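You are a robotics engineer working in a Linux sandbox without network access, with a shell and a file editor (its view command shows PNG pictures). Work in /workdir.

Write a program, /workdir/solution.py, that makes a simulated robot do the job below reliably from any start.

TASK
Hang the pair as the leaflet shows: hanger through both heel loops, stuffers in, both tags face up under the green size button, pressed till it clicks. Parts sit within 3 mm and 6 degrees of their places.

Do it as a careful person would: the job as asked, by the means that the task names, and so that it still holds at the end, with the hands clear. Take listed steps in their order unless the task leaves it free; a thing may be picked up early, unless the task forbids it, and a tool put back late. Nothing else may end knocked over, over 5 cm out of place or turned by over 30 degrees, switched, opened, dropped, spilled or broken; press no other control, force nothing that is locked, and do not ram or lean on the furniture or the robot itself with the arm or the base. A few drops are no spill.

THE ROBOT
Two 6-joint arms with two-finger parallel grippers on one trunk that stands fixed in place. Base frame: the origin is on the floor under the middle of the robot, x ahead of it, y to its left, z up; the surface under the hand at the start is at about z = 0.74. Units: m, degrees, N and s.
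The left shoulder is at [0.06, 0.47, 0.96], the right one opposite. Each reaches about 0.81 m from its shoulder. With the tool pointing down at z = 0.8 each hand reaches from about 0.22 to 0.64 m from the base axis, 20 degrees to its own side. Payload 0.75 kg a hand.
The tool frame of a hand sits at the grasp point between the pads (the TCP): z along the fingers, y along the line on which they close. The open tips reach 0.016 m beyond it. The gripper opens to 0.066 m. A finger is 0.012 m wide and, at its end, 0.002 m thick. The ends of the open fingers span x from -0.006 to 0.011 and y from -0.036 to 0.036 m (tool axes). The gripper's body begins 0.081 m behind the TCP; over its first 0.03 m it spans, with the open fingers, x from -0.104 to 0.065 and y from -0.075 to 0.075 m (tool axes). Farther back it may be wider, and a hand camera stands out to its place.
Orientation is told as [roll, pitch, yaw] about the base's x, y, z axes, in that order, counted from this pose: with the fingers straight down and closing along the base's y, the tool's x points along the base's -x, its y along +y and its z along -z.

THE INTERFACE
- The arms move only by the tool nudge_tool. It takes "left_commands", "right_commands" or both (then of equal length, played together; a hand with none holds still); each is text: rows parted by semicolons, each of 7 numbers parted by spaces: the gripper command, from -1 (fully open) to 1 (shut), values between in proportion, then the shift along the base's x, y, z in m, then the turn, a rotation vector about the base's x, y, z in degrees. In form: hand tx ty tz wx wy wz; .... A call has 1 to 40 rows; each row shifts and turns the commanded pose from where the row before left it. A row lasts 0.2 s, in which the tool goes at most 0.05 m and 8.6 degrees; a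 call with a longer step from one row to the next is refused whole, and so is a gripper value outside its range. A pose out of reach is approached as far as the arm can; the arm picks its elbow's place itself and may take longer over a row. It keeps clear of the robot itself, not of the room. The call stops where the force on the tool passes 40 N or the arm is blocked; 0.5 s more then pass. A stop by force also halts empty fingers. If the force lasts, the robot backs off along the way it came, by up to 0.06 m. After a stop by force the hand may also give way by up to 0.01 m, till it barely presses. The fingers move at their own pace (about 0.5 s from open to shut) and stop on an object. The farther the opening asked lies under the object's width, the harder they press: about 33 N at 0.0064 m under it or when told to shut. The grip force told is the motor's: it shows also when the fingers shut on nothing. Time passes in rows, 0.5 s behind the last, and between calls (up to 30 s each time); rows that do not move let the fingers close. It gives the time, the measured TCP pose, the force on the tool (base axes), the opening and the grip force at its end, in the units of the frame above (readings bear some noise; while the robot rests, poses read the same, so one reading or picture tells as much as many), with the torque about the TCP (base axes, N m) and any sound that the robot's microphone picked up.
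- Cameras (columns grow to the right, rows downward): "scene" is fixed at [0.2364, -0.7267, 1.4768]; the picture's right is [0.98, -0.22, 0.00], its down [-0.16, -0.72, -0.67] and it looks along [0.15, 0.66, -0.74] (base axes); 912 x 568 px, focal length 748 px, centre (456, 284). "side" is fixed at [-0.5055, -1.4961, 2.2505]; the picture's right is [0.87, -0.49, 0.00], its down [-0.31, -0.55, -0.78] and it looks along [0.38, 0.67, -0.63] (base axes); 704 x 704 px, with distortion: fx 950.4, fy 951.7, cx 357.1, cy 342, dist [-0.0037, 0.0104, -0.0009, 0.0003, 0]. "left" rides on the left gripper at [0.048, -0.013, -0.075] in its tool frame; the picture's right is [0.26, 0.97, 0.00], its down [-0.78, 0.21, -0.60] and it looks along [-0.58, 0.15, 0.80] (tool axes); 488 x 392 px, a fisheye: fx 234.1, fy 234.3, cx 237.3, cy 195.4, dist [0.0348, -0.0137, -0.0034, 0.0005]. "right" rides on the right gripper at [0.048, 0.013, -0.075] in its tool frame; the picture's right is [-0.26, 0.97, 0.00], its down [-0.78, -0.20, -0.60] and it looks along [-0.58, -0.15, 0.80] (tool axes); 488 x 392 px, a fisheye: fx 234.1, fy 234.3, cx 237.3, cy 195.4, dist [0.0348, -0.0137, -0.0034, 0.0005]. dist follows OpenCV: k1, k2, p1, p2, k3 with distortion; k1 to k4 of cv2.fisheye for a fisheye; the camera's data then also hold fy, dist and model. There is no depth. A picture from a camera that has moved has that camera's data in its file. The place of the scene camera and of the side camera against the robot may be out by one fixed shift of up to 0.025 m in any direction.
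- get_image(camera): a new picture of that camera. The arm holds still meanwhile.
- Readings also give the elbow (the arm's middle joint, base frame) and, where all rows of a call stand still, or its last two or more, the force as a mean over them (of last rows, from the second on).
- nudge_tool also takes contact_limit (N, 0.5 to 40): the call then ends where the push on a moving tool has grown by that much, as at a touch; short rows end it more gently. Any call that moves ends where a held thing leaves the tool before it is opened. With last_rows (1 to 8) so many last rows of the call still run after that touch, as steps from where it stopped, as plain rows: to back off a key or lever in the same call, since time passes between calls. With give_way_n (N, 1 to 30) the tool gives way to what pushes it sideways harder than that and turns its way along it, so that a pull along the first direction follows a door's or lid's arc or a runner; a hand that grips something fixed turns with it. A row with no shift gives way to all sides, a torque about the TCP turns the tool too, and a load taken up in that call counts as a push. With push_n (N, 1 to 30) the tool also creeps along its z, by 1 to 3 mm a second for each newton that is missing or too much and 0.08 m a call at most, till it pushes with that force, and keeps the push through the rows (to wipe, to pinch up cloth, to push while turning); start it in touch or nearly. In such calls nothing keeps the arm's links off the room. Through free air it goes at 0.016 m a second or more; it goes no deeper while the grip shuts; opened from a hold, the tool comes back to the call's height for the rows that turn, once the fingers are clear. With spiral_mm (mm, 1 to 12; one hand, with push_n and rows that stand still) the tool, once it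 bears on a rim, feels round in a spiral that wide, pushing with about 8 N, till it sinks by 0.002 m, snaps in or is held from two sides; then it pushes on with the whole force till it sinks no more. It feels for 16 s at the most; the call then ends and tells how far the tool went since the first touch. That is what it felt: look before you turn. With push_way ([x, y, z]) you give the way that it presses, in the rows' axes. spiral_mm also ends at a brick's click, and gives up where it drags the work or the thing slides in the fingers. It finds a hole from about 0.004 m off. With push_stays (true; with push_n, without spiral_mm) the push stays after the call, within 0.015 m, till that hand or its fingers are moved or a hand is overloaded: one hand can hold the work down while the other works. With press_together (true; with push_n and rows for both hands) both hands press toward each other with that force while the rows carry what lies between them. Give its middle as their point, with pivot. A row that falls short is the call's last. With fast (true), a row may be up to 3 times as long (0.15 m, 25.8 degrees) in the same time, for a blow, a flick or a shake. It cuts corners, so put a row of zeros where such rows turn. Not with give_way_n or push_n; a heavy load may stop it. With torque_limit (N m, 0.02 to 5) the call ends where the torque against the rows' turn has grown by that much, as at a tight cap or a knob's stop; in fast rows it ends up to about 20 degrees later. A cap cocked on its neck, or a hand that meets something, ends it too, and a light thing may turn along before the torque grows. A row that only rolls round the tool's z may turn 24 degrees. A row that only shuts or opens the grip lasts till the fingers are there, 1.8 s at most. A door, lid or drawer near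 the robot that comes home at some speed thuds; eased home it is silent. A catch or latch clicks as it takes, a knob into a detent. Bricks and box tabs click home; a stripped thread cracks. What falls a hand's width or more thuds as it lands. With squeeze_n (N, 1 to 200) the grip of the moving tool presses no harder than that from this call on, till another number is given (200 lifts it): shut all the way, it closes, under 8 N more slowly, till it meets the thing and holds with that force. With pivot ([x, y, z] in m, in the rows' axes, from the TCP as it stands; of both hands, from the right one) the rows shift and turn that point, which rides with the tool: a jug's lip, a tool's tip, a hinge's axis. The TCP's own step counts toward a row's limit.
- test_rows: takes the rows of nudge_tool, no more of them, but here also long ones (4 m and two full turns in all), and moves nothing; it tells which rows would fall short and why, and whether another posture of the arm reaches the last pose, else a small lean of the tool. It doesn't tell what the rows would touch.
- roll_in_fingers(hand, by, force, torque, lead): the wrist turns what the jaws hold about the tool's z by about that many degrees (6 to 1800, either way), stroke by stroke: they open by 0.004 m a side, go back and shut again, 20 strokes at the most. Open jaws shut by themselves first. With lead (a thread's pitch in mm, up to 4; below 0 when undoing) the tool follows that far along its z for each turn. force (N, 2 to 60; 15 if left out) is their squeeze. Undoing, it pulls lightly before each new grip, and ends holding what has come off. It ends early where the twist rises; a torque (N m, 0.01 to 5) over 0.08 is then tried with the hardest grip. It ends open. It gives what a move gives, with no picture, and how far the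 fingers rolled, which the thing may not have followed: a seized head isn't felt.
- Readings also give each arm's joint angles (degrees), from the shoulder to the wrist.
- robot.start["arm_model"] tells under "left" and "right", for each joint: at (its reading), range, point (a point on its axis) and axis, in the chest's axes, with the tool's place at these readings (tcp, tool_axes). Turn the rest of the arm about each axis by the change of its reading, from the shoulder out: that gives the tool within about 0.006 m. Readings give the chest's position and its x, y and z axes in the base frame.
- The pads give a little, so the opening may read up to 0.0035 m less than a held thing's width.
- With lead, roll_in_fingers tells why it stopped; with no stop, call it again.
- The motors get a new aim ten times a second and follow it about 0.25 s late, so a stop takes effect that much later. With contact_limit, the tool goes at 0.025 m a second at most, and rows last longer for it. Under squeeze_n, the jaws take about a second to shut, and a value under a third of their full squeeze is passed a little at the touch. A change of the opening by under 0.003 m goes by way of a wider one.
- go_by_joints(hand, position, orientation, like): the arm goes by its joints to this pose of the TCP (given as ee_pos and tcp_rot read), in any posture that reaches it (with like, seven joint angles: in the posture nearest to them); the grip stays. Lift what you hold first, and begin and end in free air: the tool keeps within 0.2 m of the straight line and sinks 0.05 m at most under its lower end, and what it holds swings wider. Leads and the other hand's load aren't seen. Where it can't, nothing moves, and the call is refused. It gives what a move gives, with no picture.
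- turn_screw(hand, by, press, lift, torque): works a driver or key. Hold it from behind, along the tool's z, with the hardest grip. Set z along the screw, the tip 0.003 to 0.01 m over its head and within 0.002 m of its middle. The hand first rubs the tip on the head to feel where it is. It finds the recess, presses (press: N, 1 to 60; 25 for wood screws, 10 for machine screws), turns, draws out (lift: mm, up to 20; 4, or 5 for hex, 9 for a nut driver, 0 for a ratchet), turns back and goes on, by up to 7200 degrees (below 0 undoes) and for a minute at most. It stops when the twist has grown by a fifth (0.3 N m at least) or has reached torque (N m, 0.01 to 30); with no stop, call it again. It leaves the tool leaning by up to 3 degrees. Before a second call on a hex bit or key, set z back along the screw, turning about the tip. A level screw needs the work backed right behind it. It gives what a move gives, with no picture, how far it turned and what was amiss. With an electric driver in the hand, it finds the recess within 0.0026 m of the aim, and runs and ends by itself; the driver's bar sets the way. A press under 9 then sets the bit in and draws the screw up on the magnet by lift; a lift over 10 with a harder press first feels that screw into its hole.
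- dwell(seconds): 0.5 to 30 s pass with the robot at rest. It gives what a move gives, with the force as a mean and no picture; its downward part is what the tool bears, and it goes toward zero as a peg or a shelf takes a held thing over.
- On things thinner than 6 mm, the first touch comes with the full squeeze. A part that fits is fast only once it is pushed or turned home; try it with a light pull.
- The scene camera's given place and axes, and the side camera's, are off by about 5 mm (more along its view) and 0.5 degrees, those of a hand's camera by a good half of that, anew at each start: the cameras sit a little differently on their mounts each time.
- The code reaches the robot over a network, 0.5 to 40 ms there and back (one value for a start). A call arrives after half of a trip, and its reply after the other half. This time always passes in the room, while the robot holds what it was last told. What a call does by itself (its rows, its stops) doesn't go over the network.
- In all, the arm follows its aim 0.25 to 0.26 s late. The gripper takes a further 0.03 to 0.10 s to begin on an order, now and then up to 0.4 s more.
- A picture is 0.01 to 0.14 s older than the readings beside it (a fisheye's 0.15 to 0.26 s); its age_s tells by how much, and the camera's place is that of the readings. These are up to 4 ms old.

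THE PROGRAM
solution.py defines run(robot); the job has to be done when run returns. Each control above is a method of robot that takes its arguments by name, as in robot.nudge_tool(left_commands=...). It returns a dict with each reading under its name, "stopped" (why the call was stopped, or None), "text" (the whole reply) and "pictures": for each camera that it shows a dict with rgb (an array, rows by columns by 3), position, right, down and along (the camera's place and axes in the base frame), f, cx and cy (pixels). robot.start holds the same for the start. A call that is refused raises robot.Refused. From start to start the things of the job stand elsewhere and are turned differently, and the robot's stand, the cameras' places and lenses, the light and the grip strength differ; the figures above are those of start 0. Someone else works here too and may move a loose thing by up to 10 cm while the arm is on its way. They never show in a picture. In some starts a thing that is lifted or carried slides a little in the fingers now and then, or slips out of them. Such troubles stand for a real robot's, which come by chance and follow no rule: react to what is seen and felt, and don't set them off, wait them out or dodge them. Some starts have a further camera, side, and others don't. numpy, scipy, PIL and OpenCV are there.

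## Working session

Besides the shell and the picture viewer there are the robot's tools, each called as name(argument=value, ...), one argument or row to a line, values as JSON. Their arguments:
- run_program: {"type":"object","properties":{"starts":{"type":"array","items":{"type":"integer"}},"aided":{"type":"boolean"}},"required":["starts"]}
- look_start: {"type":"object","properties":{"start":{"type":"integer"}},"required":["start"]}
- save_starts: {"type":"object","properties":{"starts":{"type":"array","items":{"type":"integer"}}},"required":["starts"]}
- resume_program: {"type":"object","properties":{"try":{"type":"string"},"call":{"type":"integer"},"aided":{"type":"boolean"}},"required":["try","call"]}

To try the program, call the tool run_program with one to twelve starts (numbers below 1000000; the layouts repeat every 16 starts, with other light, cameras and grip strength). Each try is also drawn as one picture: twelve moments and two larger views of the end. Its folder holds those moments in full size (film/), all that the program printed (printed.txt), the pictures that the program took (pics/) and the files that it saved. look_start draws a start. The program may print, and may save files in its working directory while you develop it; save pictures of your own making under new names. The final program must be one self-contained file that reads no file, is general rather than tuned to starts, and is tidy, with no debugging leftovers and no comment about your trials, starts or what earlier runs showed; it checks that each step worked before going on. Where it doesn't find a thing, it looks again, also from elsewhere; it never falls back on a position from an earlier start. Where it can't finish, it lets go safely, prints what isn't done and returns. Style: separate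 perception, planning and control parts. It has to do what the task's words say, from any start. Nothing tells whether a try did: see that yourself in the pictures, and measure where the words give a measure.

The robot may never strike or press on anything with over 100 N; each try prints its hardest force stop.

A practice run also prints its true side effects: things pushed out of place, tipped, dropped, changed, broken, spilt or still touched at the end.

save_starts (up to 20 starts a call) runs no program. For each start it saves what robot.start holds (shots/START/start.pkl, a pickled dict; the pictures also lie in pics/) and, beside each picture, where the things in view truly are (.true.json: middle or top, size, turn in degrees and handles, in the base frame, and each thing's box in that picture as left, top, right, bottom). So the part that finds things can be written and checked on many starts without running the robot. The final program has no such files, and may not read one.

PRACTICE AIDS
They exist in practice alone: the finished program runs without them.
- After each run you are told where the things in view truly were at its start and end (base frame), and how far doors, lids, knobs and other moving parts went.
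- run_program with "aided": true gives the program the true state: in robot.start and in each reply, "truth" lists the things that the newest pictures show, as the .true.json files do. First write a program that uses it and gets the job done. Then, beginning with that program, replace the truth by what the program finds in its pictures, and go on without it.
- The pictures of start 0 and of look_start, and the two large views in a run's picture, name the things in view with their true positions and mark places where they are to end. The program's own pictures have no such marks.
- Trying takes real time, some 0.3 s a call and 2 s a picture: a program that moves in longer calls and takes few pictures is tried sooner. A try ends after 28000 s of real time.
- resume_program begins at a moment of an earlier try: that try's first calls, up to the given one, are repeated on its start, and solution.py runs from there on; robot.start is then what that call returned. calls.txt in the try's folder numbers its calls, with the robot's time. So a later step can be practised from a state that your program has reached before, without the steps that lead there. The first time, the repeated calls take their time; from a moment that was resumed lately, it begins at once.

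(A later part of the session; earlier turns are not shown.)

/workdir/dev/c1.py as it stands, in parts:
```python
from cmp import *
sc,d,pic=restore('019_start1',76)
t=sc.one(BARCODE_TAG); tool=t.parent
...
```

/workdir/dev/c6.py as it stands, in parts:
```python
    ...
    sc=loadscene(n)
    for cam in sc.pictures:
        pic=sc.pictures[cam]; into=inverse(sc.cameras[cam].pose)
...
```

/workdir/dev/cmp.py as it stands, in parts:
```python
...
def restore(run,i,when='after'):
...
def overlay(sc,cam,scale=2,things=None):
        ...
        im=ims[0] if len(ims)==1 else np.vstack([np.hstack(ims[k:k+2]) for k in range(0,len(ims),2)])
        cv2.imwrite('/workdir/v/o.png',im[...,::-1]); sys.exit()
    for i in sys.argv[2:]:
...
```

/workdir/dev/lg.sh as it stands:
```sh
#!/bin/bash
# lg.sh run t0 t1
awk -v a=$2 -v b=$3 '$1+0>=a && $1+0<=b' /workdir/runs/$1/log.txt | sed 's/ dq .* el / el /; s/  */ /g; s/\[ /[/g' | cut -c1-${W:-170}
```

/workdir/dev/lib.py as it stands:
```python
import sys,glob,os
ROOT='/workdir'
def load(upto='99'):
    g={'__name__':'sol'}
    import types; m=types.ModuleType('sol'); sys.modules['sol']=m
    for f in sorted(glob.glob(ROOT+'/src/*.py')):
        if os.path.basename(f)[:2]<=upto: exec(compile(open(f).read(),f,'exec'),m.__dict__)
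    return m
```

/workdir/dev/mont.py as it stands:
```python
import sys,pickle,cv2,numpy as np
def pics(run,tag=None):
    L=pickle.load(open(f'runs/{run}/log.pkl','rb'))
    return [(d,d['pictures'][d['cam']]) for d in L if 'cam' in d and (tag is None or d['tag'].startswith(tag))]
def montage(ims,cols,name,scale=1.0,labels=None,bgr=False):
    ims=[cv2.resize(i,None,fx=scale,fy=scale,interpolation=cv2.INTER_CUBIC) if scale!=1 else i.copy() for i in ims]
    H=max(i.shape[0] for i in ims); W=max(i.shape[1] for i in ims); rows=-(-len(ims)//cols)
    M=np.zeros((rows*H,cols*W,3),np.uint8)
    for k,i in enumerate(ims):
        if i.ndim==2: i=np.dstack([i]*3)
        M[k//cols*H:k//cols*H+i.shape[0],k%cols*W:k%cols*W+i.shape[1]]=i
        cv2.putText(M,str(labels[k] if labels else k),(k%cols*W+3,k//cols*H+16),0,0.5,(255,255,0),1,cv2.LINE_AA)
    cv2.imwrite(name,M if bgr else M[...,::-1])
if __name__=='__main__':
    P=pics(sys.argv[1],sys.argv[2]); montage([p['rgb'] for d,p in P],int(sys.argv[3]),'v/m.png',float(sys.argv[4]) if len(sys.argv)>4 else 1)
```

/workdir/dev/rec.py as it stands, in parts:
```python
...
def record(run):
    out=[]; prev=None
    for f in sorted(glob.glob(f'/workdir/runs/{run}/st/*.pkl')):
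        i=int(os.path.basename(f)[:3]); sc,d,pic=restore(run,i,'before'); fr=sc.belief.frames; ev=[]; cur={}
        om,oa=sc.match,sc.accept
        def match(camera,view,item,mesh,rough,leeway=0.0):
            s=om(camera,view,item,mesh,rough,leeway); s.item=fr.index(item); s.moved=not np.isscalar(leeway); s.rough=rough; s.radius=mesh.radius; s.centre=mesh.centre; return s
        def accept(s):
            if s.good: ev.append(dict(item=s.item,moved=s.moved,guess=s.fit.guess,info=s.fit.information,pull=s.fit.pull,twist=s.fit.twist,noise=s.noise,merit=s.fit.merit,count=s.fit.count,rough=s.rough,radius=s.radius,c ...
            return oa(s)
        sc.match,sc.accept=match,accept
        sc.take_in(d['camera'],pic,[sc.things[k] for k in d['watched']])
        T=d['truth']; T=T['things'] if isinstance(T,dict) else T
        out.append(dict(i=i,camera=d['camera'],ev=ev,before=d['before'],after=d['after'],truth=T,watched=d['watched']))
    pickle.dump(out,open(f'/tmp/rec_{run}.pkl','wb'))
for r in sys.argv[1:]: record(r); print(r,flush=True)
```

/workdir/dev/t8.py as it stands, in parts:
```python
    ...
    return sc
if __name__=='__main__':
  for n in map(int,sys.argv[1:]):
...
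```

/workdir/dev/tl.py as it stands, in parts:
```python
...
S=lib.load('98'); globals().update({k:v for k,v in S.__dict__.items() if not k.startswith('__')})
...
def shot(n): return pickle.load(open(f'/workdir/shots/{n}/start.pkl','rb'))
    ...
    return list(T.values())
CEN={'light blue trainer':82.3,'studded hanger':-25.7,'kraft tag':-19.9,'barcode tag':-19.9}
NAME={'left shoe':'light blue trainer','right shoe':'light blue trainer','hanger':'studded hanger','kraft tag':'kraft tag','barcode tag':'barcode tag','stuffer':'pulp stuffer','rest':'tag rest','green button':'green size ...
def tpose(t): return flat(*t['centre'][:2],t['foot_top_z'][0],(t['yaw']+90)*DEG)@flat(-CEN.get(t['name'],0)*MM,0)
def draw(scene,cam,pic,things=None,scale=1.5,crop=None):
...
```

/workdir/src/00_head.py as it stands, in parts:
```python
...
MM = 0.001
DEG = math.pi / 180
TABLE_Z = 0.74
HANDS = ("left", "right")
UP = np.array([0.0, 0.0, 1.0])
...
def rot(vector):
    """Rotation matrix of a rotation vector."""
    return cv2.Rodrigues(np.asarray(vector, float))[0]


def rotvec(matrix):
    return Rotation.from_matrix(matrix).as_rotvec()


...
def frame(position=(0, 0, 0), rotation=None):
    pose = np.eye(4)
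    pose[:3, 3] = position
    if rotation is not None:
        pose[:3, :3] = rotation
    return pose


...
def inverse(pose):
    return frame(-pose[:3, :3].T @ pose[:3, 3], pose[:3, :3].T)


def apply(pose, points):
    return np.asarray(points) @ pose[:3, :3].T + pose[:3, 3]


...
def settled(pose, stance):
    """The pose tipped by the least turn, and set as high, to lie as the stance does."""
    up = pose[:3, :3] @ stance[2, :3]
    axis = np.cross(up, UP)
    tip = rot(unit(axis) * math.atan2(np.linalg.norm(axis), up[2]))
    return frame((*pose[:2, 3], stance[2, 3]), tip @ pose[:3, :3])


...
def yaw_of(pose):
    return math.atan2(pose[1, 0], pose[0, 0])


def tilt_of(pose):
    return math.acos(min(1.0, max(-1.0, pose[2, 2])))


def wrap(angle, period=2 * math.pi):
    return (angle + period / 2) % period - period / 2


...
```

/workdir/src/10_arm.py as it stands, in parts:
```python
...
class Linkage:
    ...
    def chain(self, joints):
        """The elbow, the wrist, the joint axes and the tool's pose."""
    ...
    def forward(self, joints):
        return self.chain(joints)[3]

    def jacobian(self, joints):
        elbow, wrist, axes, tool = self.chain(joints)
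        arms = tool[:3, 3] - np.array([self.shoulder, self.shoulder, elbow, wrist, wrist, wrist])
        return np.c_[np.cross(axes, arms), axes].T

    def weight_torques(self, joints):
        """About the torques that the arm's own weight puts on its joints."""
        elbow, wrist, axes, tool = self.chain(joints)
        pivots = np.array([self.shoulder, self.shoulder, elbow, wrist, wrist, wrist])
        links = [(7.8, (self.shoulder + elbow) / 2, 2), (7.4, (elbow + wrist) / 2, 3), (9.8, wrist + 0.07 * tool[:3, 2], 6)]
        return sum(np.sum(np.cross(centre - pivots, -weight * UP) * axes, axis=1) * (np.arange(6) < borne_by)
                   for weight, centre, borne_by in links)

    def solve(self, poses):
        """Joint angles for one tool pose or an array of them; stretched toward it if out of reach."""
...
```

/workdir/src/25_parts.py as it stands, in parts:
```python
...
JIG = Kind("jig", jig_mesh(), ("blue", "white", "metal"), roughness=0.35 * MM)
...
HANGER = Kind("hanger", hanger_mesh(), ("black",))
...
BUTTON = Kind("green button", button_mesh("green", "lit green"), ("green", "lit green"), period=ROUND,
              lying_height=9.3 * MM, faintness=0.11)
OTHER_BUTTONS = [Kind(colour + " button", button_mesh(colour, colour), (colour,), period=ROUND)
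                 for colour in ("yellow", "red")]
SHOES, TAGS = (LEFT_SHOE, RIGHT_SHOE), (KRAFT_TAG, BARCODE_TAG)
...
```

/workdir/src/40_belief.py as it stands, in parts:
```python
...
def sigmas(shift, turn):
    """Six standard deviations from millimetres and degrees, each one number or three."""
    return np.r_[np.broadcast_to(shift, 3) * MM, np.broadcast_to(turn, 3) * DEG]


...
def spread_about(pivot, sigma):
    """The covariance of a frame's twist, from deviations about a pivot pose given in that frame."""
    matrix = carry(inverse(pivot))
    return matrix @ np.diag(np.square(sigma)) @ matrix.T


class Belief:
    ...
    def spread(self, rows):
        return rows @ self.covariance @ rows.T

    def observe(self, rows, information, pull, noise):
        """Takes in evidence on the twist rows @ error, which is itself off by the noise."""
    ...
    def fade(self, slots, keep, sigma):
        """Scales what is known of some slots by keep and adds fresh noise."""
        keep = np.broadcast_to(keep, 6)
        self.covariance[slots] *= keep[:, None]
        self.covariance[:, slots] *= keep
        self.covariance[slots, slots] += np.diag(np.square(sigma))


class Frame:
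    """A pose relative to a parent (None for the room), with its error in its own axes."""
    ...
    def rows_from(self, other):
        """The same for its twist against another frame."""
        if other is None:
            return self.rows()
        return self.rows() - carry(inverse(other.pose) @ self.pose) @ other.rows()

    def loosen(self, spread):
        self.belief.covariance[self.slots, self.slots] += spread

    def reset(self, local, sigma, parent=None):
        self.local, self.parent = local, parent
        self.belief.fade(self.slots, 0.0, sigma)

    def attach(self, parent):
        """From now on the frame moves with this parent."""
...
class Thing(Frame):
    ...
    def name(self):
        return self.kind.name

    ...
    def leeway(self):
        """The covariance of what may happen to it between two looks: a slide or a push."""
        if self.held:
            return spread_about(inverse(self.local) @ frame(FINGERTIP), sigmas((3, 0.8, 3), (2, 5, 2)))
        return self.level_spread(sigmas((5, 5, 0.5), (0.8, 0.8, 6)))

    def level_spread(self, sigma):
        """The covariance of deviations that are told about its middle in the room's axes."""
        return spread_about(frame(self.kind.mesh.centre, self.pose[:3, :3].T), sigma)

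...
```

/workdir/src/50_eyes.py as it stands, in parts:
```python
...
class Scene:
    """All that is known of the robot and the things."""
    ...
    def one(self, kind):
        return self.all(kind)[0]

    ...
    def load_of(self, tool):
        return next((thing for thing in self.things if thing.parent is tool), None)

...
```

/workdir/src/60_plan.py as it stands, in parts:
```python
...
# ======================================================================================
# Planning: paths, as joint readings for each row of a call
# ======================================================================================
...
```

```bash
cd /workdir/dev && cat > rep.py <<'E'
# fast replay of the filter on recorded sightings
from tl import *
import os
KN={k.name:k for k in [v for v in S.__dict__.values() if isinstance(v,Kind)]+OTHER_BUTTONS}
MASS={'left shoe':1.0,'right shoe':1.0}
BASE=dict(lt=1.6,lr=0.45,L=60.,play=np.zeros(6)+1e-3,Lp=60.,Lj=1e9,kload=1.0,C=np.zeros(6),B=np.zeros(6),t0=0.1,D=np.zeros(6),W=0.0,nt=1.0,nr=1.0,shoe_t=1.0,shoe_r=1.0,jt=0.0,jr=0.0,grip=0.1,hold=0.003,infoscale=1.0)
class Play(Frame):
    def __init__(s,belief,sig): Frame.__init__(s,belief,None,sig); s.v=np.zeros(6)
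    def correct(s,e): s.v=s.v+e
class J2(Joints):
    extra=np.zeros(6)
    def q(s): return s.readings+s.offsets+s.play.v+s.extra
    @property
    def pose(s): return s.linkage.forward(s.q())
    def rows(s):
        r=np.zeros((6,len(s.belief.covariance))); el,wr,ax,P=s.linkage.chain(s.q())
        arms=P[:3,3]-np.array([s.linkage.shoulder,s.linkage.shoulder,el,wr,wr,wr]); Jm=np.c_[np.cross(ax,arms),ax].T
        r[:,s.slots]=r[:,s.play.slots]=np.kron(np.eye(2),P[:3,:3].T)@Jm; return r
_c={}
def load(run):
    if run not in _c: _c[run]=pickle.load(open(f'/tmp/rec_{run}.pkl','rb'))
    return _c[run]
def replay(run,p,upto=999,cb=None):
    R=load(run); st=R[0]['before']; n=int(run.split('start')[1]); base=dict(shot(n%16)); P=dict(base['pictures'])
    if 'side' in st['cams'] and 'side' not in P: P['side']=P['scene']
    base['pictures']={c:P[c] for c in ['left','right']+[c for c in st['cams'] if c not in HANDS]}
    sc=Scene(base); B=sc.belief; fr=list(B.frames)
    for f,x in zip(fr,st['frames']):
        for k,v in x.items():
            if k=='parent': f.parent=None if v is None else fr[v]
            elif k=='kind':
                if v: f.kind=KN[v]
            else: setattr(f,k,v)
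    B.covariance=st['cov'].copy(); SIG=sigmas(p['lt'],p['lr'])
    for t in sc.tools.values():
        t.joints.__class__=J2; t.joints.play=Play(B,p['play']*DEG); t.way=np.zeros(6); t.was=None
    prev=st; nll=0; cnt=0
    for r in R:
        if r['i']>upto: break
        b=r['before']; idx={id(f):k for k,f in enumerate(fr)}
        # moves first for things let go of, then the readings, then things gripped
        for k,(f,x) in enumerate(zip(fr,b['frames'])):
            if not isinstance(f,Thing): continue
            f.kind=KN[x['kind']]; par=None if x['parent'] is None else fr[x['parent']]
            if f.held and par is not f.parent:
                f.attach(par); f.local=settled(f.local,x['local']); f.loosen(f.level_spread(sigmas((0.7,0.7,0.3),(0.5,0.5,1)))); f.skip=True
        for t in sc.tools.values():
            q=b['frames'][idx[id(t.joints)]]['readings']; dq=q-t.joints.readings; dist=np.linalg.norm(dq); t.joints.readings=q
            ld=sc.load_of(t); heavy=ld is not None and ld.kind in SHOES and ld.pose[2,3]>TABLE_Z-.01 and dist>0 or (ld is not None and t.was)
            keep=math.exp(-dist/(p['L']*DEG)); t.local=frame(keep*t.local[:3,3],rot(keep*rotvec(t.local[:3,:3]))); B.fade(t.slots,keep,SIG*math.sqrt(1-keep*keep))
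            if dist>0: t.loosen(np.diag(sigmas(p['jt'],p['jr'])**2))
            kp=np.exp(-dist/(p['Lp']*DEG)-np.abs(dq)/(p['Lj']*DEG))*(p['kload'] if bool(heavy)!=bool(t.was) else 1); t.was=heavy
            t.joints.play.v=t.joints.play.v*kp; B.fade(t.joints.play.slots,kp,p['play']*DEG*np.sqrt(1-kp*kp))
            t.way=np.where(np.abs(dq)>0.3*DEG,np.sign(dq),t.way)
            tau=t.linkage.weight_torques(q)
            if heavy:
                Jm=t.linkage.jacobian(q); F=-p['W']*UP; tau=tau+Jm.T@np.r_[F,np.cross(ld.middle-t.pose[:3,3],F)]
            extra=(p['C']*tau+p['B']*np.tanh(tau/p['t0'])+p['D']*t.way)*DEG
            if prev is st: t.joints.offsets=t.joints.offsets-extra+t.joints.extra
            t.joints.extra=extra
        for k,(f,x,y) in enumerate(zip(fr,b['frames'],prev['frames'])):
            if not isinstance(f,Thing): continue
            par=None if x['parent'] is None else fr[x['parent']]
            if getattr(f,'skip',False): f.skip=False; continue
            if par is not f.parent and (isinstance(par,Tool) or np.abs(wpose(b,k)-wpose(prev,k)).max()<1e-4):
                f.attach(par)
                if isinstance(par,Tool): f.loosen((p['grip']+p['hold'])*f.leeway())
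            elif par is not f.parent or np.abs(x['local']-y['local'])[:3,3].max()>0.004 or x['found']!=y['found']:
                f.reset(x['local'],sigmas((3,3,.5),(.3,.3,3)),par)
            elif f.held: f.loosen(p['hold']*f.leeway())
            else:
                dP=b['cov'][f.slots,f.slots]-prev['cov'][f.slots,f.slots]; w,v=np.linalg.eigh(dP); f.loosen(v*np.maximum(w,0)@v.T)
            f.found=x['found']
        eye=sc.cameras[r['camera']]
        for e in r['ev']:
            it=fr[e['item']]
            if e['moved']: it.loosen(it.leeway())
            rows=it.rows_from(eye); g=inverse(eye.pose)@it.pose; D=inverse(g)@e['guess']; d=np.r_[D[:3,3],rotvec(D[:3,:3])]
            L=e['info']*p['infoscale']; pull=e['pull']*p['infoscale']+L@d; reach=np.linalg.norm(apply(g,e['centre']))
            shoe=isinstance(it,Thing) and it.kind in SHOES
            N=spread_about(frame(e['centre']),np.repeat([(0.5*e['rough']+0.001*reach)*p['nt']*(p['shoe_t'] if shoe else 1),(0.4*e['rough']/e['radius']+0.1*DEG)*p['nr']*(p['shoe_r'] if shoe else 1)],3))
            Sg=B.spread(rows)+N; A=np.eye(6)+L@Sg; ridge=np.diag(1/sigmas(30,15)**2)
            z=np.linalg.solve(L+ridge,pull); m=max(0,z@np.linalg.solve(A,L@z))
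            if r['camera'] in HANDS and isinstance(it,Thing): nll+=np.linalg.slogdet(A)[1]-np.linalg.slogdet(L+ridge)[1]+np.linalg.slogdet(ridge)[1]+(8+6)*math.log(1+m/8); cnt+=1
            if m<200: B.observe(rows,L,pull,N)
        if cb: cb(sc,r)
        prev=r['after']
    return nll,cnt
def wpose(st,k):
    x=st['frames'][k]
    if x['parent'] is None or x['local'] is None: return x['local'] if x['local'] is not None else np.eye(4)
    return wpose(st,x['parent'])@x['local']
BOX={'light blue trainer':(.0823,.0415,.181,.072,.083),'pulp stuffer':(0,.032,.040,.031,.064),'studded hanger':(-.0257,.009,.092,.124,.019),'kraft tag':(-.0199,.0005,.058,.04,.001),'barcode tag':(-.0199,.0005,.058,.04,.001),'green size button':(0,.008,.019,.019,.016)}
def tr_of(t,T):
    n=NAME[t.name]; m=apply(t.pose,[BOX[n][0],0,BOX[n][1]]); c=[x for x in T if x['name']==n]
    if not c: return None
    x=min(c,key=lambda x:np.linalg.norm(np.array(x['centre'])-m))
    if np.linalg.norm(np.array(x['centre'])-m)>.02: return None
    C=apply(t.pose,np.array(list(itertools.product(*[(-v/2,v/2) for v in BOX[n][2:]]))))
    return np.r_[(m-x['centre'])/MM,wrap(yaw_of(t.pose)-(x['yaw']+90)*DEG,t.kind.period if t.kind is not BUTTON else 1e-9)/DEG,tilt_of(t.pose)/DEG-x['tilt'],(np.ptp(C[:,2])-np.diff(x['foot_top_z'])[0])/MM]
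RUNS={'020_start2':999,'020_start5':999,'019_start1':999,'020_start8':999,'020_start15':61,'019_start6':999}
def evaluate(p,runs=RUNS,show=True):
    E={}; tot=0; n=0
    for run,up in runs.items():
        def cb(sc,r):
            h=sc.one(HANGER)
            for t in sc.things:
                if t.held and r['camera'] in HANDS and t is not h and h.parent is sc.one(JIG) and t.pose[2,3]<.85:
                    rel=(inverse(sc.one(JIG).pose)@t.pose)[:3,3]
                    if abs(rel[1])>.08 or not -.04<rel[0]<.08: continue
                    a,b=tr_of(t,r['truth']),tr_of(h,r['truth'])
                    if a is None or b is None: continue
                    a[:2]-=b[:2]; a[2]-=b[2]; a[3]-=yaw_of(sc.one(JIG).pose)/DEG; E.setdefault(t.name.split()[-1],[]).append(a)
        a,b=replay(run,p,up,cb if show else None); tot+=a; n+=b
    if show:
        print('nll %.0f n %d'%(tot,n))
        for k,v in E.items(): v=np.array(v); print('  %-8s n%3d mean'%(k,len(v)),v.mean(0),'rms',np.sqrt((v**2).mean(0)))
    return tot
if __name__=='__main__':
    t=time.time(); evaluate(BASE); print(time.time()-t)
    evaluate({**BASE,'play':np.array([.1,.2,.2,.5,.5,.5]),'lt':1.0,'lr':0.2})
    evaluate({**BASE,'play':np.array([.1,.2,.2,.5,.5,.5]),'lt':1.0,'lr':0.2,'kload':0.3})
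E
python rep.py
```

```text
nll -91052 n 2710
  shoe     n 68 mean [-0.32 -0.59  0.5  -0.62 -0.85 -2.38] rms [0.76 1.23 1.1  0.8  1.11 2.92]
  stuffer  n 55 mean [-0.05 -0.57  0.47 -0.02 -0.9  -0.6 ] rms [0.96 1.01 2.19 0.86 4.12 2.37]
  tag      n 24 mean [-0.49  0.02  0.82 -0.42 -0.27 -0.39] rms [0.58 0.64 1.06 0.6  0.71 0.9 ]
  button   n 17 mean [-0.73 -0.11  0.68  0.23 -1.48 -0.29] rms [0.91 0.4  0.82 0.54 2.01 0.62]
16.168569803237915
nll -90396 n 2710
  shoe     n 68 mean [-0.32 -0.6   0.48 -0.62 -0.85 -2.37] rms [0.78 1.24 1.03 0.81 1.12 2.91]
  stuffer  n 55 mean [-0.07 -0.54  0.46 -0.02 -0.89 -0.59] rms [0.96 1.   2.19 0.85 4.11 2.37]
  tag      n 24 mean [-0.49  0.02  0.81 -0.43 -0.27 -0.38] rms [0.58 0.64 1.05 0.61 0.69 0.88]
  button   n 17 mean [-0.74 -0.12  0.69  0.22 -1.47 -0.28] rms [0.92 0.39 0.83 0.55 2.   0.62]
nll -90279 n 2710
  shoe     n 68 mean [-0.32 -0.61  0.49 -0.62 -0.85 -2.37] rms [0.78 1.24 1.03 0.81 1.12 2.92]
  stuffer  n 55 mean [-0.06 -0.54  0.46 -0.02 -0.89 -0.58] rms [0.96 1.   2.2  0.86 4.11 2.37]
  tag      n 24 mean [-0.49  0.02  0.81 -0.43 -0.27 -0.38] rms [0.58 0.64 1.05 0.61 0.69 0.88]
  button   n 17 mean [-0.74 -0.12  0.69  0.23 -1.47 -0.28] rms [0.92 0.39 0.83 0.55 2.   0.62]
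```

```bash
cd /workdir/dev && cat tr.py; for r in 020_start2 020_start5 020_start8 019_start1 019_start6; do echo == $r; python tr.py $r "studded hanger" | tail -8 | cut -c1-150; grep -E "CARRY|PLACED" ../runs/$r/log.txt | cut -c1-60 | awk '{printf "%s %s %s %s; ", $1,$2,$3,$4}' | cut -c1-10 >/dev/null; done
```

```text
import sys,pickle,glob
run,name=sys.argv[1:3]; last=None
for f in sorted(glob.glob(f'/workdir/runs/{run}/st/*.pkl')):
    d=pickle.load(open(f,'rb'))
    cur=[(t['centre'],t['foot_top_z'],t['yaw']) for t in d['truth'] or [] if name in t['name']]
    if cur and cur!=last: print(f[-7:-4],d['camera'],cur); last=cur
== 020_start2
009 left [([0.509, -0.102, 0.857], [0.846, 0.867], -90.0)]
010 left [([0.506, -0.1, 0.833], [0.823, 0.842], -90.0)]
011 left [([0.506, -0.1, 0.819], [0.808, 0.83], -91.0)]
012 left [([0.506, -0.1, 0.819], [0.809, 0.828], -91.0)]
119 left [([0.506, -0.101, 0.819], [0.809, 0.828], -90.0)]
140 right [([0.506, -0.1, 0.819], [0.809, 0.828], -90.0)]
166 right [([0.506, -0.1, 0.819], [0.809, 0.83], -90.0)]
167 right [([0.506, -0.1, 0.819], [0.809, 0.828], -91.0)]
== 020_start5
013 left [([0.455, 0.0, 0.819], [0.809, 0.828], -90.0)]
045 left [([0.455, 0.0, 0.819], [0.809, 0.829], -90.0)]
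046 left [([0.455, 0.0, 0.819], [0.809, 0.828], -90.0)]
067 right [([0.456, 0.0, 0.819], [0.808, 0.83], -90.0)]
068 right [([0.456, 0.0, 0.819], [0.809, 0.828], -88.0)]
128 left [([0.456, -0.001, 0.819], [0.809, 0.828], -88.0)]
138 left [([0.456, 0.0, 0.819], [0.809, 0.828], -89.0)]
150 right [([0.456, 0.001, 0.819], [0.809, 0.828], -92.0)]
== 020_start8
023 right [([0.306, -0.05, 0.819], [0.809, 0.829], -90.0)]
025 right [([0.306, -0.05, 0.819], [0.809, 0.828], -90.0)]
026 right [([0.306, -0.05, 0.819], [0.809, 0.828], -91.0)]
091 left [([0.306, -0.051, 0.819], [0.809, 0.828], -89.0)]
092 left [([0.306, -0.052, 0.819], [0.809, 0.828], -87.0)]
103 left [([0.306, -0.052, 0.819], [0.809, 0.829], -87.0)]
104 left [([0.306, -0.052, 0.819], [0.809, 0.828], -86.0)]
105 left [([0.306, -0.052, 0.819], [0.809, 0.828], -87.0)]
== 019_start1
023 right [([0.356, -0.051, 0.819], [0.809, 0.829], -90.0)]
024 right [([0.356, -0.051, 0.819], [0.809, 0.83], -90.0)]
025 right [([0.356, -0.05, 0.819], [0.809, 0.828], -90.0)]
034 right [([0.356, -0.05, 0.819], [0.808, 0.83], -90.0)]
035 right [([0.356, -0.05, 0.819], [0.809, 0.829], -89.0)]
037 right [([0.356, -0.05, 0.819], [0.809, 0.828], -89.0)]
090 left [([0.356, -0.051, 0.819], [0.809, 0.828], -88.0)]
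106 left [([0.356, -0.052, 0.819], [0.809, 0.828], -88.0)]
== 019_start6
033 right [([0.306, -0.101, 0.819], [0.808, 0.83], -90.0)]
035 right [([0.306, -0.1, 0.819], [0.809, 0.828], -90.0)]
044 right [([0.306, -0.1, 0.819], [0.808, 0.829], -89.0)]
045 right [([0.306, -0.1, 0.819], [0.809, 0.829], -89.0)]
047 right [([0.306, -0.1, 0.819], [0.809, 0.828], -89.0)]
090 left [([0.306, -0.101, 0.819], [0.809, 0.828], -89.0)]
100 left [([0.306, -0.101, 0.819], [0.809, 0.829], -89.0)]
102 left [([0.306, -0.101, 0.819], [0.809, 0.828], -89.0)]
```

```bash
cd /workdir/dev && cat > /tmp/b.py <<'E'
from rep import *
for ch in [dict(nr=3),dict(nr=6),dict(shoe_r=5),dict(nr=3,shoe_r=3),dict(nr=3,shoe_r=3,lr=0.25),dict(nr=3,nt=2,shoe_r=3,grip=0.01,hold=0.0005)]:
    print(ch); evaluate({**BASE,**ch})
E
cp /tmp/b.py b.py; python b.py
```

```text
{'nr': 3}
nll -86858 n 2710
  shoe     n 69 mean [-0.36 -0.6   0.57 -0.63 -0.87 -2.45] rms [0.76 1.21 1.14 0.77 1.11 2.99]
  stuffer  n 55 mean [-0.04 -0.54  0.56  0.03 -0.91 -0.6 ] rms [0.91 0.97 2.23 0.86 4.14 2.38]
  tag      n 24 mean [-0.49  0.01  0.85 -0.4  -0.26 -0.38] rms [0.57 0.69 1.09 0.59 0.69 0.88]
  button   n 17 mean [-0.74 -0.15  0.69  0.22 -1.36 -0.24] rms [0.92 0.41 0.83 0.54 1.81 0.55]
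{'nr': 6}
nll -80943 n 2710
  shoe     n 69 mean [-0.36 -0.6   0.65 -0.65 -0.79 -2.24] rms [0.77 1.22 1.16 0.78 1.01 2.81]
  stuffer  n 55 mean [-0.02 -0.49  0.62  0.06 -0.9  -0.59] rms [0.91 0.95 2.25 0.85 4.14 2.38]
  tag      n 24 mean [-0.48  0.02  0.85 -0.35 -0.23 -0.35] rms [0.57 0.7  1.09 0.59 0.65 0.84]
  button   n 17 mean [-0.76 -0.16  0.69  0.2  -1.04 -0.09] rms [0.94 0.42 0.83 0.53 1.39 0.4 ]
{'shoe_r': 5}
nll -88203 n 2710
  shoe     n 69 mean [-0.33 -0.59  0.53 -0.57 -0.84 -2.4 ] rms [0.76 1.25 1.06 0.75 1.06 2.88]
  stuffer  n 55 mean [-0.06 -0.6   0.51 -0.01 -0.89 -0.59] rms [0.96 1.03 2.21 0.88 4.12 2.37]
  tag      n 24 mean [-0.49  0.04  0.82 -0.42 -0.24 -0.35] rms [0.58 0.64 1.06 0.6  0.71 0.92]
  button   n 17 mean [-0.73 -0.09  0.67  0.22 -1.46 -0.27] rms [0.91 0.39 0.81 0.54 1.99 0.61]
{'nr': 3, 'shoe_r': 3}
nll -83574 n 2710
  shoe     n 69 mean [-0.35 -0.61  0.61 -0.57 -0.72 -2.14] rms [0.76 1.21 1.09 0.73 0.91 2.65]
  stuffer  n 55 mean [-0.05 -0.57  0.58  0.04 -0.9  -0.6 ] rms [0.91 0.98 2.25 0.86 4.12 2.37]
  tag      n 24 mean [-0.48  0.02  0.85 -0.39 -0.24 -0.35] rms [0.57 0.69 1.09 0.58 0.69 0.88]
  button   n 17 mean [-0.74 -0.14  0.69  0.22 -1.34 -0.23] rms [0.92 0.41 0.83 0.54 1.79 0.54]
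{'nr': 3, 'shoe_r': 3, 'lr': 0.25}
nll -83979 n 2710
  shoe     n 69 mean [-0.33 -0.64  0.63 -0.58 -0.7  -2.09] rms [0.78 1.3  1.09 0.74 0.9  2.63]
  stuffer  n 55 mean [-0.06 -0.5   0.59  0.04 -0.91 -0.6 ] rms [0.92 0.94 2.25 0.84 4.14 2.39]
  tag      n 24 mean [-0.48  0.02  0.84 -0.37 -0.24 -0.35] rms [0.57 0.7  1.09 0.57 0.67 0.86]
  button   n 17 mean [-0.77 -0.15  0.69  0.2  -1.34 -0.23] rms [0.94 0.4  0.82 0.53 1.77 0.52]
{'nr': 3, 'nt': 2, 'shoe_r': 3, 'grip': 0.01, 'hold': 0.0005}
nll -80286 n 2710
  shoe     n 69 mean [-0.37 -0.6   0.58 -0.56 -0.6  -1.95] rms [0.75 1.21 1.05 0.72 0.81 2.46]
  stuffer  n 55 mean [-0.18 -0.59  0.48  0.03 -0.88 -0.59] rms [0.95 0.97 2.18 0.81 4.13 2.38]
  tag      n 24 mean [-0.5  -0.    0.85 -0.36 -0.24 -0.37] rms [0.58 0.7  1.09 0.55 0.66 0.85]
  button   n 17 mean [-0.72 -0.16  0.57  0.23 -0.85 -0.01] rms [0.89 0.42 0.71 0.55 1.25 0.41]
```

View /workdir/start0/pics/000_scene.png

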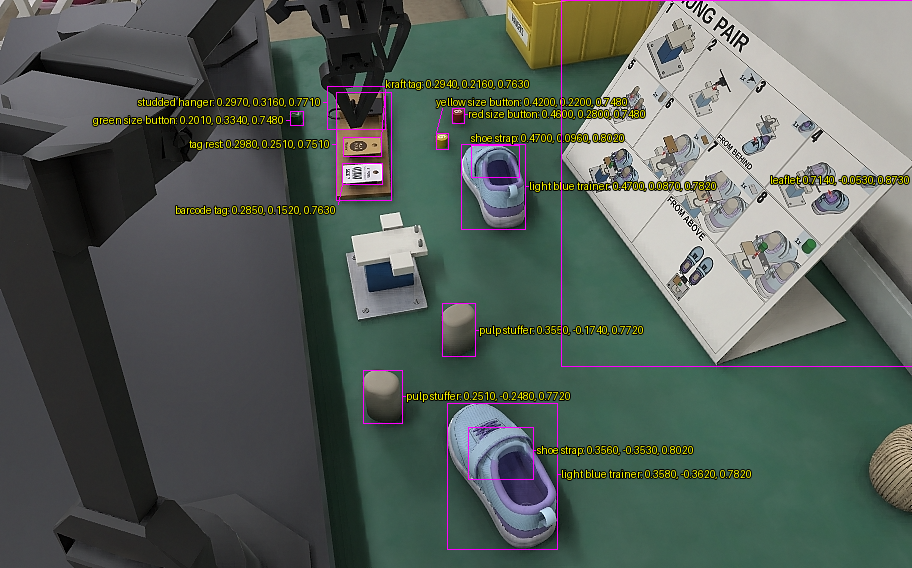

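```bash
cd /workdir && python -c "
import json
d=json.load(open('shots/0/pics/000_scene.true.json')); print(list(d)); 
for k,v in d.items():
    if k!='things': print(k,v)
for t in d['things']: print({k:v for k,v in t.items() if k!='box'})
" | cut -c1-260; ls runs/020_start8; cat runs/020_start8/printed.txt | head
```

```text
['time_s', 'things']
time_s 0.0
{'name': 'studded hanger', 'centre': [0.297, 0.316, 0.771], 'size': [0.124, 0.092, 0.019], 'yaw': -97.0, 'tilt': 0, 'foot_top_z': [0.761, 0.78]}
{'name': 'kraft tag', 'centre': [0.294, 0.216, 0.763], 'size': [0.04, 0.058, 0.001], 'yaw': -97.0, 'tilt': 0, 'foot_top_z': [0.762, 0.763]}
{'name': 'barcode tag', 'centre': [0.285, 0.152, 0.763], 'size': [0.04, 0.058, 0.001], 'yaw': -97.0, 'tilt': 0, 'foot_top_z': [0.762, 0.763]}
{'name': 'light blue trainer', 'centre': [0.358, -0.362, 0.782], 'size': [0.072, 0.181, 0.083], 'yaw': 13.0, 'tilt': 0, 'foot_top_z': [0.74, 0.823]}
{'name': 'pulp stuffer', 'centre': [0.355, -0.174, 0.772], 'size': [0.031, 0.04, 0.064], 'yaw': 108.0, 'tilt': 0, 'foot_top_z': [0.74, 0.804]}
{'name': 'light blue trainer', 'centre': [0.47, 0.087, 0.782], 'size': [0.072, 0.181, 0.083], 'yaw': 1.0, 'tilt': 0, 'foot_top_z': [0.74, 0.823]}
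{'name': 'pulp stuffer', 'centre': [0.251, -0.248, 0.772], 'size': [0.031, 0.04, 0.064], 'yaw': -116.0, 'tilt': 0, 'foot_top_z': [0.74, 0.804]}
{'name': 'green size button', 'centre': [0.201, 0.334, 0.748], 'size': [0.019, 0.019, 0.016], 'yaw': -103.0, 'tilt': 0, 'foot_top_z': [0.74, 0.756]}
{'name': 'shoe strap', 'centre': [0.47, 0.096, 0.802], 'handles': [[0.502, 0.093, 0.784]], 'moves': 'turns', 'axis': [0.01, -1.0, 0.0], 'pivot': [0.439, 0.091, 0.78], 'now': -0.0, 'shut_open': [0.0, 110.0]}
{'name': 'yellow size button', 'centre': [0.42, 0.22, 0.748], 'size': [0.019, 0.019, 0.016], 'yaw': -90.0, 'tilt': 0, 'foot_top_z': [0.74, 0.756]}
{'name': 'tag rest', 'centre': [0.298, 0.251, 0.751], 'size': [0.26, 0.08, 0.022], 'yaw': -97.0, 'tilt': 0, 'foot_top_z': [0.74, 0.762]}
{'name': 'red size button', 'centre': [0.46, 0.28, 0.748], 'size': [0.019, 0.019, 0.016], 'yaw': -90.0, 'tilt': 0, 'foot_top_z': [0.74, 0.756]}
{'name': 'shoe strap', 'centre': [0.356, -0.353, 0.802], 'handles': [[0.325, -0.363, 0.784]], 'moves': 'turns', 'axis': [-0.22, 0.97, 0.0], 'pivot': [0.387, -0.35, 0.78], 'now': -0.0, 'shut_open': [0.0, 110.0]}
{'name': 'leaflet', 'centre': [0.714, -0.053, 0.873], 'size': [0.42, 0.193, 0.265], 'yaw': -82.0, 'tilt': 0, 'foot_top_z': [0.74, 1.005]}
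calls.txt
film
film.png
log.txt
pics
printed.txt
solution.py
st
The pair is hung.
```

```bash
cd /workdir && W=200 dev/lg.sh 020_start2 268 345 | grep -v "^ *[0-9.]* mv" | cut -c1-175; cd dev; python tr.py 020_start2 stuffer | cut -c1-130 | sed -n 1,28p
```

```text
 269.1 pic 48 call 129 right 0.9s *rig:0.28/213/0 lef:0.45/72/1
 269.1 in hand [0.21 0.06 0.09] [-0.13 0.64 0.55] gap 54.6
 269.1 steered [0.62 0.32 0.22] [0.42 -0.44 0.11]
 272.2 pic 49 call 132 right 0.8s *rig:0.30/222/0 lef:0.44/68/0
 272.2 in hand [0.21 0.06 0.07] [-0.16 0.63 0.55] gap 54.6
 272.2 brought right shoe 2.2 mm 0.2 0.8 deg [0.53 1.36 1.17] el 59
 277.2 pic 50 call 135 right 0.1s han:-0.42/1/0! lef:0.48/152/1 *rig:0.51/168/1
 277.2 PLACED right shoe 1.6 mm 0.4 0.3 deg [0.9 0.88 -0.56]
 277.2 pic 51 call 136 scene 0.3s res:0.63/39/0 rig:0.54/260/2 lef:0.53/132/0 jig:0.71/260/0 han:0.75/176/1 stu:0.63/79/0 stu:0.35/64/0 bar:0.56/62/0 gre:0.44/33/0 yel:0.56/21
 277.2 CARRY stuffer right final tip [0. 0. 52.] lean 45c roll 0 cost 6.5 from [425. -308. 740.] 128 to [599. -58. 763.] -180 call 136
 284.1 pic 52 call 139 right 0.1s *stu:0.74/104/0
 286.5 pic 53 call 141 right 0.1s *stu:0.67/175/2
 286.5 steered [0.88 -0.97 -1.45] [-0.1 -0.07 0.85]
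 288.5 pic 54 call 143 right 0.1s *stu:0.55/192/2
 288.5 steered [0.54 -0.77 0.35] [0.04 -0.25 -0.14]
 290.3 shut 12 gap 29.9 10.3
 290.3 pic 55 call 145 right 0.1s *stu:0.60/165/3
 290.3 in hand [0.71 -0.31 -0.32] [0.24 0.7 -0.2 ] gap 29.9
 292.2 pic 56 call 147 right 0.1s *stu:0.58/163/1
 292.2 in hand [0.6 -0.2 -0.33] [0.27 0.85 -0.2 ] gap 29.9
 298.9 pic 57 call 150 right 0.1s *stu:0.25/133/1! lef:0.43/117/0 rig:0.57/206/2
 298.9 in hand [0.6 -0.2 -0.34] [0.27 0.85 -0.21] gap 29.9
 300.0 shut 12 gap 29.9 10.4
 300.0 REFIND True
 310.2 pic 58 call 156 right 0.3s *stu:0.36/123/1 han:0.61/40/1 lef:0.43/127/1 rig:0.53/232/2
 310.2 in hand [1.61 -0.1 -0.35] [1.16 -1.12 0.42] gap 29.9
 310.2 steered [1.1 -0.84 0.68] [0.85 1.75 -0.15]
 313.3 pic 59 call 158 right 0.3s *stu:0.20/64/0! han:0.48/167/3 jig:0.45/34/1 lef:0.36/247/3 rig:0.40/154/1
 313.3 in hand [1.61 -0.1 -0.35] [1.16 -1.12 0.43] gap 29.9
 314.5 shut 12 gap 29.9 9.8
 314.5 REFIND False
 314.5 steered [-0.04 -0.12 -0.01] [-0.31 -0.1 -0.03]
 314.5 BRINGFAIL the stuffer has slipped
 314.5 SETBACK stuffer : the stuffer has slipped
 314.5 UNLOAD stuffer
 319.8 shut 12 gap 29.9 9.9
 321.7 pic 60 call 162 right 0.3s *stu:0.38/126/0 han:0.55/81/1 lef:0.41/166/0 rig:0.46/197/1
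 321.7 in hand [1.43 -0.09 -0.02] [0.87 -0.73 0.15] gap 29.9
 328.1 pic 61 call 165 right 0.1s *stu:0.61/166/1 rig:0.40/73/1
 328.1 in hand [1.2 -0.22 -0.09] [1.53 -0.13 0.98] gap 29.9
 330.0 pic 62 call 167 right 0.1s *stu:0.58/163/1 rig:0.41/69/0
 330.0 in hand [1.06 -0.28 -0.07] [1.75 0.11 1.27] gap 29.9
 330.0 steered [0.17 -0.67 -0.33] [-0.16 0.29 -0.24]
 330.0 pic 63 call 168 right 0.1s *stu:0.58/164/0 rig:0.41/69/0
 330.0 in hand [0.99 -0.31 -0.03] [1.86 0.23 1.41] gap 29.9
 330.0 brought stuffer 3.8 mm 0.4 0.4 deg [-0.12 0.91 3.75] el 82
 333.7 pic 64 call 171 right 0.2s rig:0.39/65/1 *stu:0.73/140/1
 336.1 pic 65 call 173 scene 0.4s res:0.65/44/0 rig:0.53/260/1 lef:0.56/34/1 jig:0.72/260/0 han:0.81/122/0 stu:0.52/74/1 stu:0.38/64/0 bar:0.59/66/0 gre:0.44/33/0
 336.1 CARRY stuffer right final tip [0. 0. 52.] lean 35b roll 0 cost 7.7 from [610. -251. 740.] 159 to [599. -58. 763.] 180 call 173
001 scene [([0.429, 0.046, 0.772], [0.74, 0.804], 36.0), ([0.424, -0.307, 0.772], [0.74, 0.804], 38.0)]
055 right [([0.429, 0.046, 0.772], [0.74, 0.804], 36.0), ([0.425, -0.307, 0.773], [0.74, 0.805], 39.0)]
056 right [([0.429, 0.046, 0.772], [0.74, 0.804], 36.0), ([0.426, -0.307, 0.798], [0.766, 0.831], 39.0)]
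057 right [([0.429, 0.046, 0.772], [0.74, 0.804], 36.0), ([0.599, -0.056, 0.873], [0.841, 0.906], 91.0)]
058 right [([0.429, 0.046, 0.772], [0.74, 0.804], 36.0), ([0.598, -0.058, 0.852], [0.818, 0.885], 92.0)]
059 right [([0.429, 0.046, 0.772], [0.74, 0.804], 36.0), ([0.599, -0.058, 0.804], [0.771, 0.837], 92.0)]
060 right [([0.429, 0.046, 0.772], [0.74, 0.804], 36.0), ([0.6, -0.057, 0.83], [0.798, 0.862], 92.0)]
061 right [([0.429, 0.046, 0.772], [0.74, 0.804], 36.0), ([0.609, -0.251, 0.793], [0.761, 0.826], 69.0)]
062 right [([0.429, 0.046, 0.772], [0.74, 0.804], 36.0), ([0.61, -0.251, 0.776], [0.744, 0.808], 71.0)]
064 right [([0.429, 0.046, 0.772], [0.74, 0.804], 36.0), ([0.61, -0.251, 0.772], [0.74, 0.804], 71.0)]
069 right [([0.429, 0.046, 0.772], [0.74, 0.804], 36.0), ([0.61, -0.251, 0.773], [0.74, 0.805], 71.0)]
070 right [([0.429, 0.046, 0.772], [0.74, 0.804], 36.0), ([0.612, -0.25, 0.799], [0.767, 0.831], 71.0)]
071 right [([0.429, 0.046, 0.772], [0.74, 0.804], 36.0), ([0.596, -0.057, 0.865], [0.833, 0.898], 89.0)]
072 right [([0.429, 0.046, 0.772], [0.74, 0.804], 36.0), ([0.598, -0.057, 0.85], [0.818, 0.882], 89.0)]
073 right [([0.429, 0.046, 0.772], [0.74, 0.804], 36.0), ([0.598, -0.057, 0.802], [0.77, 0.834], 89.0)]
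074 right [([0.429, 0.046, 0.772], [0.74, 0.804], 36.0), ([0.599, -0.057, 0.797], [0.765, 0.829], 89.0)]
075 right [([0.429, 0.046, 0.772], [0.74, 0.804], 36.0), ([0.6, -0.056, 0.795], [0.762, 0.828], 89.0)]
081 left [([0.429, 0.047, 0.796], [0.764, 0.828], 36.0), ([0.6, -0.056, 0.795], [0.762, 0.828], 89.0)]
082 left [([0.41, 0.031, 0.792], [0.76, 0.824], 1.0), ([0.6, -0.056, 0.795], [0.762, 0.828], 89.0)]
083 left [([0.41, 0.031, 0.777], [0.745, 0.809], 1.0), ([0.6, -0.056, 0.795], [0.762, 0.828], 89.0)]
084 left [([0.41, 0.031, 0.775], [0.743, 0.807], 1.0), ([0.6, -0.056, 0.795], [0.762, 0.828], 89.0)]
085 left [([0.409, 0.031, 0.772], [0.74, 0.804], 1.0), ([0.6, -0.056, 0.795], [0.762, 0.828], 89.0)]
091 right [([0.408, 0.031, 0.796], [0.763, 0.828], 1.0), ([0.6, -0.056, 0.795], [0.762, 0.828], 89.0)]
092 right [([0.6, -0.141, 0.875], [0.842, 0.907], -89.0), ([0.6, -0.056, 0.795], [0.762, 0.828], 89.0)]
093 right [([0.598, -0.143, 0.851], [0.819, 0.883], -90.0), ([0.6, -0.056, 0.795], [0.762, 0.828], 89.0)]
094 right [([0.597, -0.144, 0.805], [0.772, 0.837], -90.0), ([0.6, -0.056, 0.795], [0.762, 0.828], 89.0)]
095 right [([0.598, -0.144, 0.83], [0.798, 0.862], -90.0), ([0.6, -0.056, 0.795], [0.762, 0.828], 89.0)]
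096 right [([0.533, -0.214, 0.793], [0.761, 0.825], -23.0), ([0.6, -0.056, 0.795], [0.762, 0.828], 89.0)]
```

```bash
cd /workdir/dev && python - <<'E'
from cmp import *
ims=[]
for run,i in (('020_start2',57),('020_start2',59),('020_start2',94),('020_start2',74),('020_start5',77),('020_start5',78)):
    sc,d,pic=restore(run,i); im=overlay(sc,d['camera'],1.6); cv2.putText(im,'%s %d'%(run[-2:],i),(5,25),0,.9,(255,255,255),2); ims.append(im[:,70:710])
cv2.imwrite('/workdir/v/o.png',np.vstack([np.hstack(ims[:3]),np.hstack(ims[3:])])[...,::-1])
E
cd ..; W=200 dev/lg.sh 020_start5 420 450 | grep -v "^ *[0-9.]* mv" | cut -c1-175; sed -n 60,149p src/30_camera.py; grep -n "PALETTE = " -A 14 src/20_mesh.py
```

```text
 422.2 pic 86 call 223 left 0.2s *stu:0.73/141/1 jig:0.49/260/2 han:0.51/127/4 rig:0.37/150/1 lef:0.04/50/1!! stu:0.64/26/1
 422.2 in hand [0.8 0.06 0.76] [-0.31 0.18 -0.64] gap 29.8
 428.5 pic 87 call 226 left 0.2s *stu:0.36/129/2 lef:0.45/114/1 rig:0.43/133/0
 428.5 in hand [0.53 0.03 0.75] [-0.5 0.17 -0.71] gap 29.8
 432.5 pic 88 call 230 left 0.2s *stu:0.41/129/1 han:-0.30/3/0! lef:0.50/132/0 rig:0.51/146/2
 432.5 in hand [0.61 0.03 0.93] [-0.55 0.33 -0.8 ] gap 29.8
 432.5 steered [0.02 0.36 -0.36] [0.47 0.3 0.57]
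 435.5 pic 89 call 232 left 0.3s *stu:0.15/67/0! han:0.51/100/3 lef:0.41/233/3 rig:0.54/158/5
 435.5 in hand [0.61 0.03 0.93] [-0.54 0.33 -0.79] gap 29.8
 436.7 shut 12 gap 29.8 11.8
 436.7 REFIND True
 443.2 pic 90 call 235 left 0.2s *stu:-0.05/23/0!! han:0.54/100/2 lef:0.38/161/4 rig:0.23/93/3!
 443.2 in hand [1.54 3.33 16.47] [1.53 20.71 -6.69] gap 29.8
 444.3 shut 12 gap 29.8 12.0
 444.3 REFIND False
 444.3 steered [0.69 -0.68 0.65] [-0.32 0.03 0.48]
 444.3 BRINGFAIL the stuffer has slipped
 444.3 SETBACK stuffer : the stuffer has slipped
 444.3 UNLOAD stuffer
 447.5 shut 12 gap 29.8 12.6
 449.4 pic 91 call 239 left 0.2s *stu:0.08/85/1!! han:0.54/32/0 lef:0.29/152/7 rig:0.51/133/1
 449.4 in hand [1.54 3.33 16.47] [1.53 20.71 -6.69] gap 29.8
                angle = radius / self._bend(angle)
            return np.c_[bent * (np.sin(angle) / radius)[:, None], np.cos(angle)]
        plane = bent
        for _ in range(3):
            plane = plane + bent - self._distort(plane)
        return unit(np.c_[plane, np.ones(len(plane))])

    def shows(self, pixels, margin=4):
        inside = np.all((pixels > margin) & (pixels < (self.width - margin, self.height - margin)), 1)
        if self.fisheye:
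            inside &= np.linalg.norm(pixels - self.centre, axis=1) < 1.03 * self.focal[0] - margin
        return inside

    def colours(self, pixels):
        """Colours at a 2-D array of pixel places."""
        return cv2.remap(self.smooth, np.float32(pixels), None, cv2.INTER_LINEAR,
                         borderMode=cv2.BORDER_REPLICATE)


def cast(rays, bodies, ground):
    """Depth and material that rays from the camera meet.  Bodies are (mesh, pose) in the
    camera's frame, ground is the pose of the table's plane."""
    slope = rays @ ground[:3, 2]
    depth = np.where(slope < -0.05, (ground[:3, 3] @ ground[:3, 2]) / np.minimum(slope, -0.05), 9.0)
    material = np.where(depth < 9.0, MATERIAL["table"], MATERIAL["unknown"])
    for mesh, pose in bodies:
        centre = apply(pose, mesh.centre)
        near = np.flatnonzero(centre @ centre - np.maximum(rays @ centre, 0) ** 2 < mesh.radius ** 2)
        eye = inverse(pose)[:3, 3]
        heights = mesh.normals @ eye - mesh.offsets
        front = np.flatnonzero(heights > 1e-7)
        if not len(near) or not len(front):
            continue
        corners = (mesh.vertices - eye)[mesh.faces[front]]
        walls = np.float32(unit(np.cross(np.roll(corners, -1, axis=1), corners)).transpose(1, 2, 0))
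        for chunk in np.array_split(near, 1 + len(near) * len(front) // 60000):
            local = np.float32(rays[chunk] @ pose[:3, :3])
            inside = np.minimum(np.minimum(local @ walls[0], local @ walls[1]), local @ walls[2])
            ray, face = np.divmod(np.flatnonzero(inside > -1e-7), len(front))
            face = front[face]
            reach = heights[face] / np.maximum(-np.sum(local[ray] * mesh.normals[face], 1), 1e-9)
            order = np.argsort(-reach)
            ray, face, reach = chunk[ray[order]], face[order], reach[order]
            closer = reach < depth[ray]
            depth[ray[closer]] = reach[closer]
            material[ray[closer]] = mesh.materials[face[closer]]
    return depth, material


class Outline:
    """Points along the edges of one body that should show as a change of material."""

    def __init__(self, picture, body, bodies, ground, spacing=2.0, most=260):
        mesh, pose = body
        front = mesh.normals @ inverse(pose)[:3, 3] > mesh.offsets
        one, other = front[mesh.edge_faces.T]
        edges = mesh.edges[(one != other) | (mesh.marked & one)]
        ends = apply(pose, mesh.vertices)[edges]
        lengths = np.linalg.norm(np.diff(unit(ends), axis=1)[:, 0], axis=1) * picture.focal[0]
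        run = np.cumsum(lengths)
        marks = np.arange(0.3, run[-1], max(spacing, run[-1] / (4 * most)))
        index = np.searchsorted(run, marks)
        share = (1 - (run[index] - marks) / lengths[index])[:, None]
        points = ends[index, 0] * (1 - share) + ends[index, 1] * share
        pixels = picture.project(points)
        keep = np.flatnonzero(picture.shows(pixels))
        along = unit(ends[index, 1] - ends[index, 0])
        normals = unit(picture.project(points + 1e-4 * along) - pixels) @ [[0, 1], [-1, 0]]
        depth, _ = cast(unit(points[keep]), bodies, ground)
        keep = keep[depth > np.linalg.norm(points[keep], axis=1) - 0.7 * MM]
        sides = np.vstack([pixels[keep] - 1.3 * normals[keep], pixels[keep] + 1.3 * normals[keep]])
        pairs = picture.looks[cast(picture.rays(sides), bodies, ground)[1]].reshape(2, -1).T
        useful = np.flatnonzero((pairs[:, 0] != pairs[:, 1]) & np.all(pairs != MATERIAL["unknown"], 1))
        if len(useful) > most:
            useful = useful[np.linspace(0, len(useful) - 1, most).astype(int)]
        keep = keep[useful]
        self.picture, self.pairs = picture, pairs[useful]
        self.points = apply(inverse(pose), points[keep])
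        self.pixels, self.normals = pixels[keep], normals[keep]
        self.offsets = self.strengths = None

    def __len__(self):
        return len(self.points)

    def scan(self, reach):
        """Finds, across each edge, how well every place matches the expected contrast."""
        steps = np.arange(-reach - 2, reach + 3)
        lines = self.pixels[:, None] + steps[:, None] * self.normals[:, None]
        along = 0.8 * (self.normals @ [[0, 1], [-1, 0]])[:, None]
        colours = (self.picture.colours(lines - along) + self.picture.colours(lines + along)) / 2
6:PALETTE = {
7-    "table": (74, 107, 92), "white": (221, 215, 207), "metal": (169, 166, 172),
8-    "blue": (35, 60, 90), "black": (47, 46, 47), "wood": (144, 110, 77),
9-    "kraft": (207, 168, 114), "print": (105, 83, 70), "cloth": (155, 177, 199),
10-    "purple": (136, 120, 176), "lining": (52, 45, 81), "sole": (147, 144, 151),
11-    "pulp": (135, 127, 114), "green": (32, 87, 44), "lit green": (79, 154, 94),
12-    "yellow": (198, 170, 52), "red": (181, 59, 59), "steel": (144, 140, 144), "unknown": (0, 0, 0),
13-}
14-MATERIAL = {name: index for index, name in enumerate(PALETTE)}
15-
16-
17-class Mesh:
18-    """Triangles with materials, joined from lofts given in millimetres."""
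19-
20-    def __init__(self, lofts):
```

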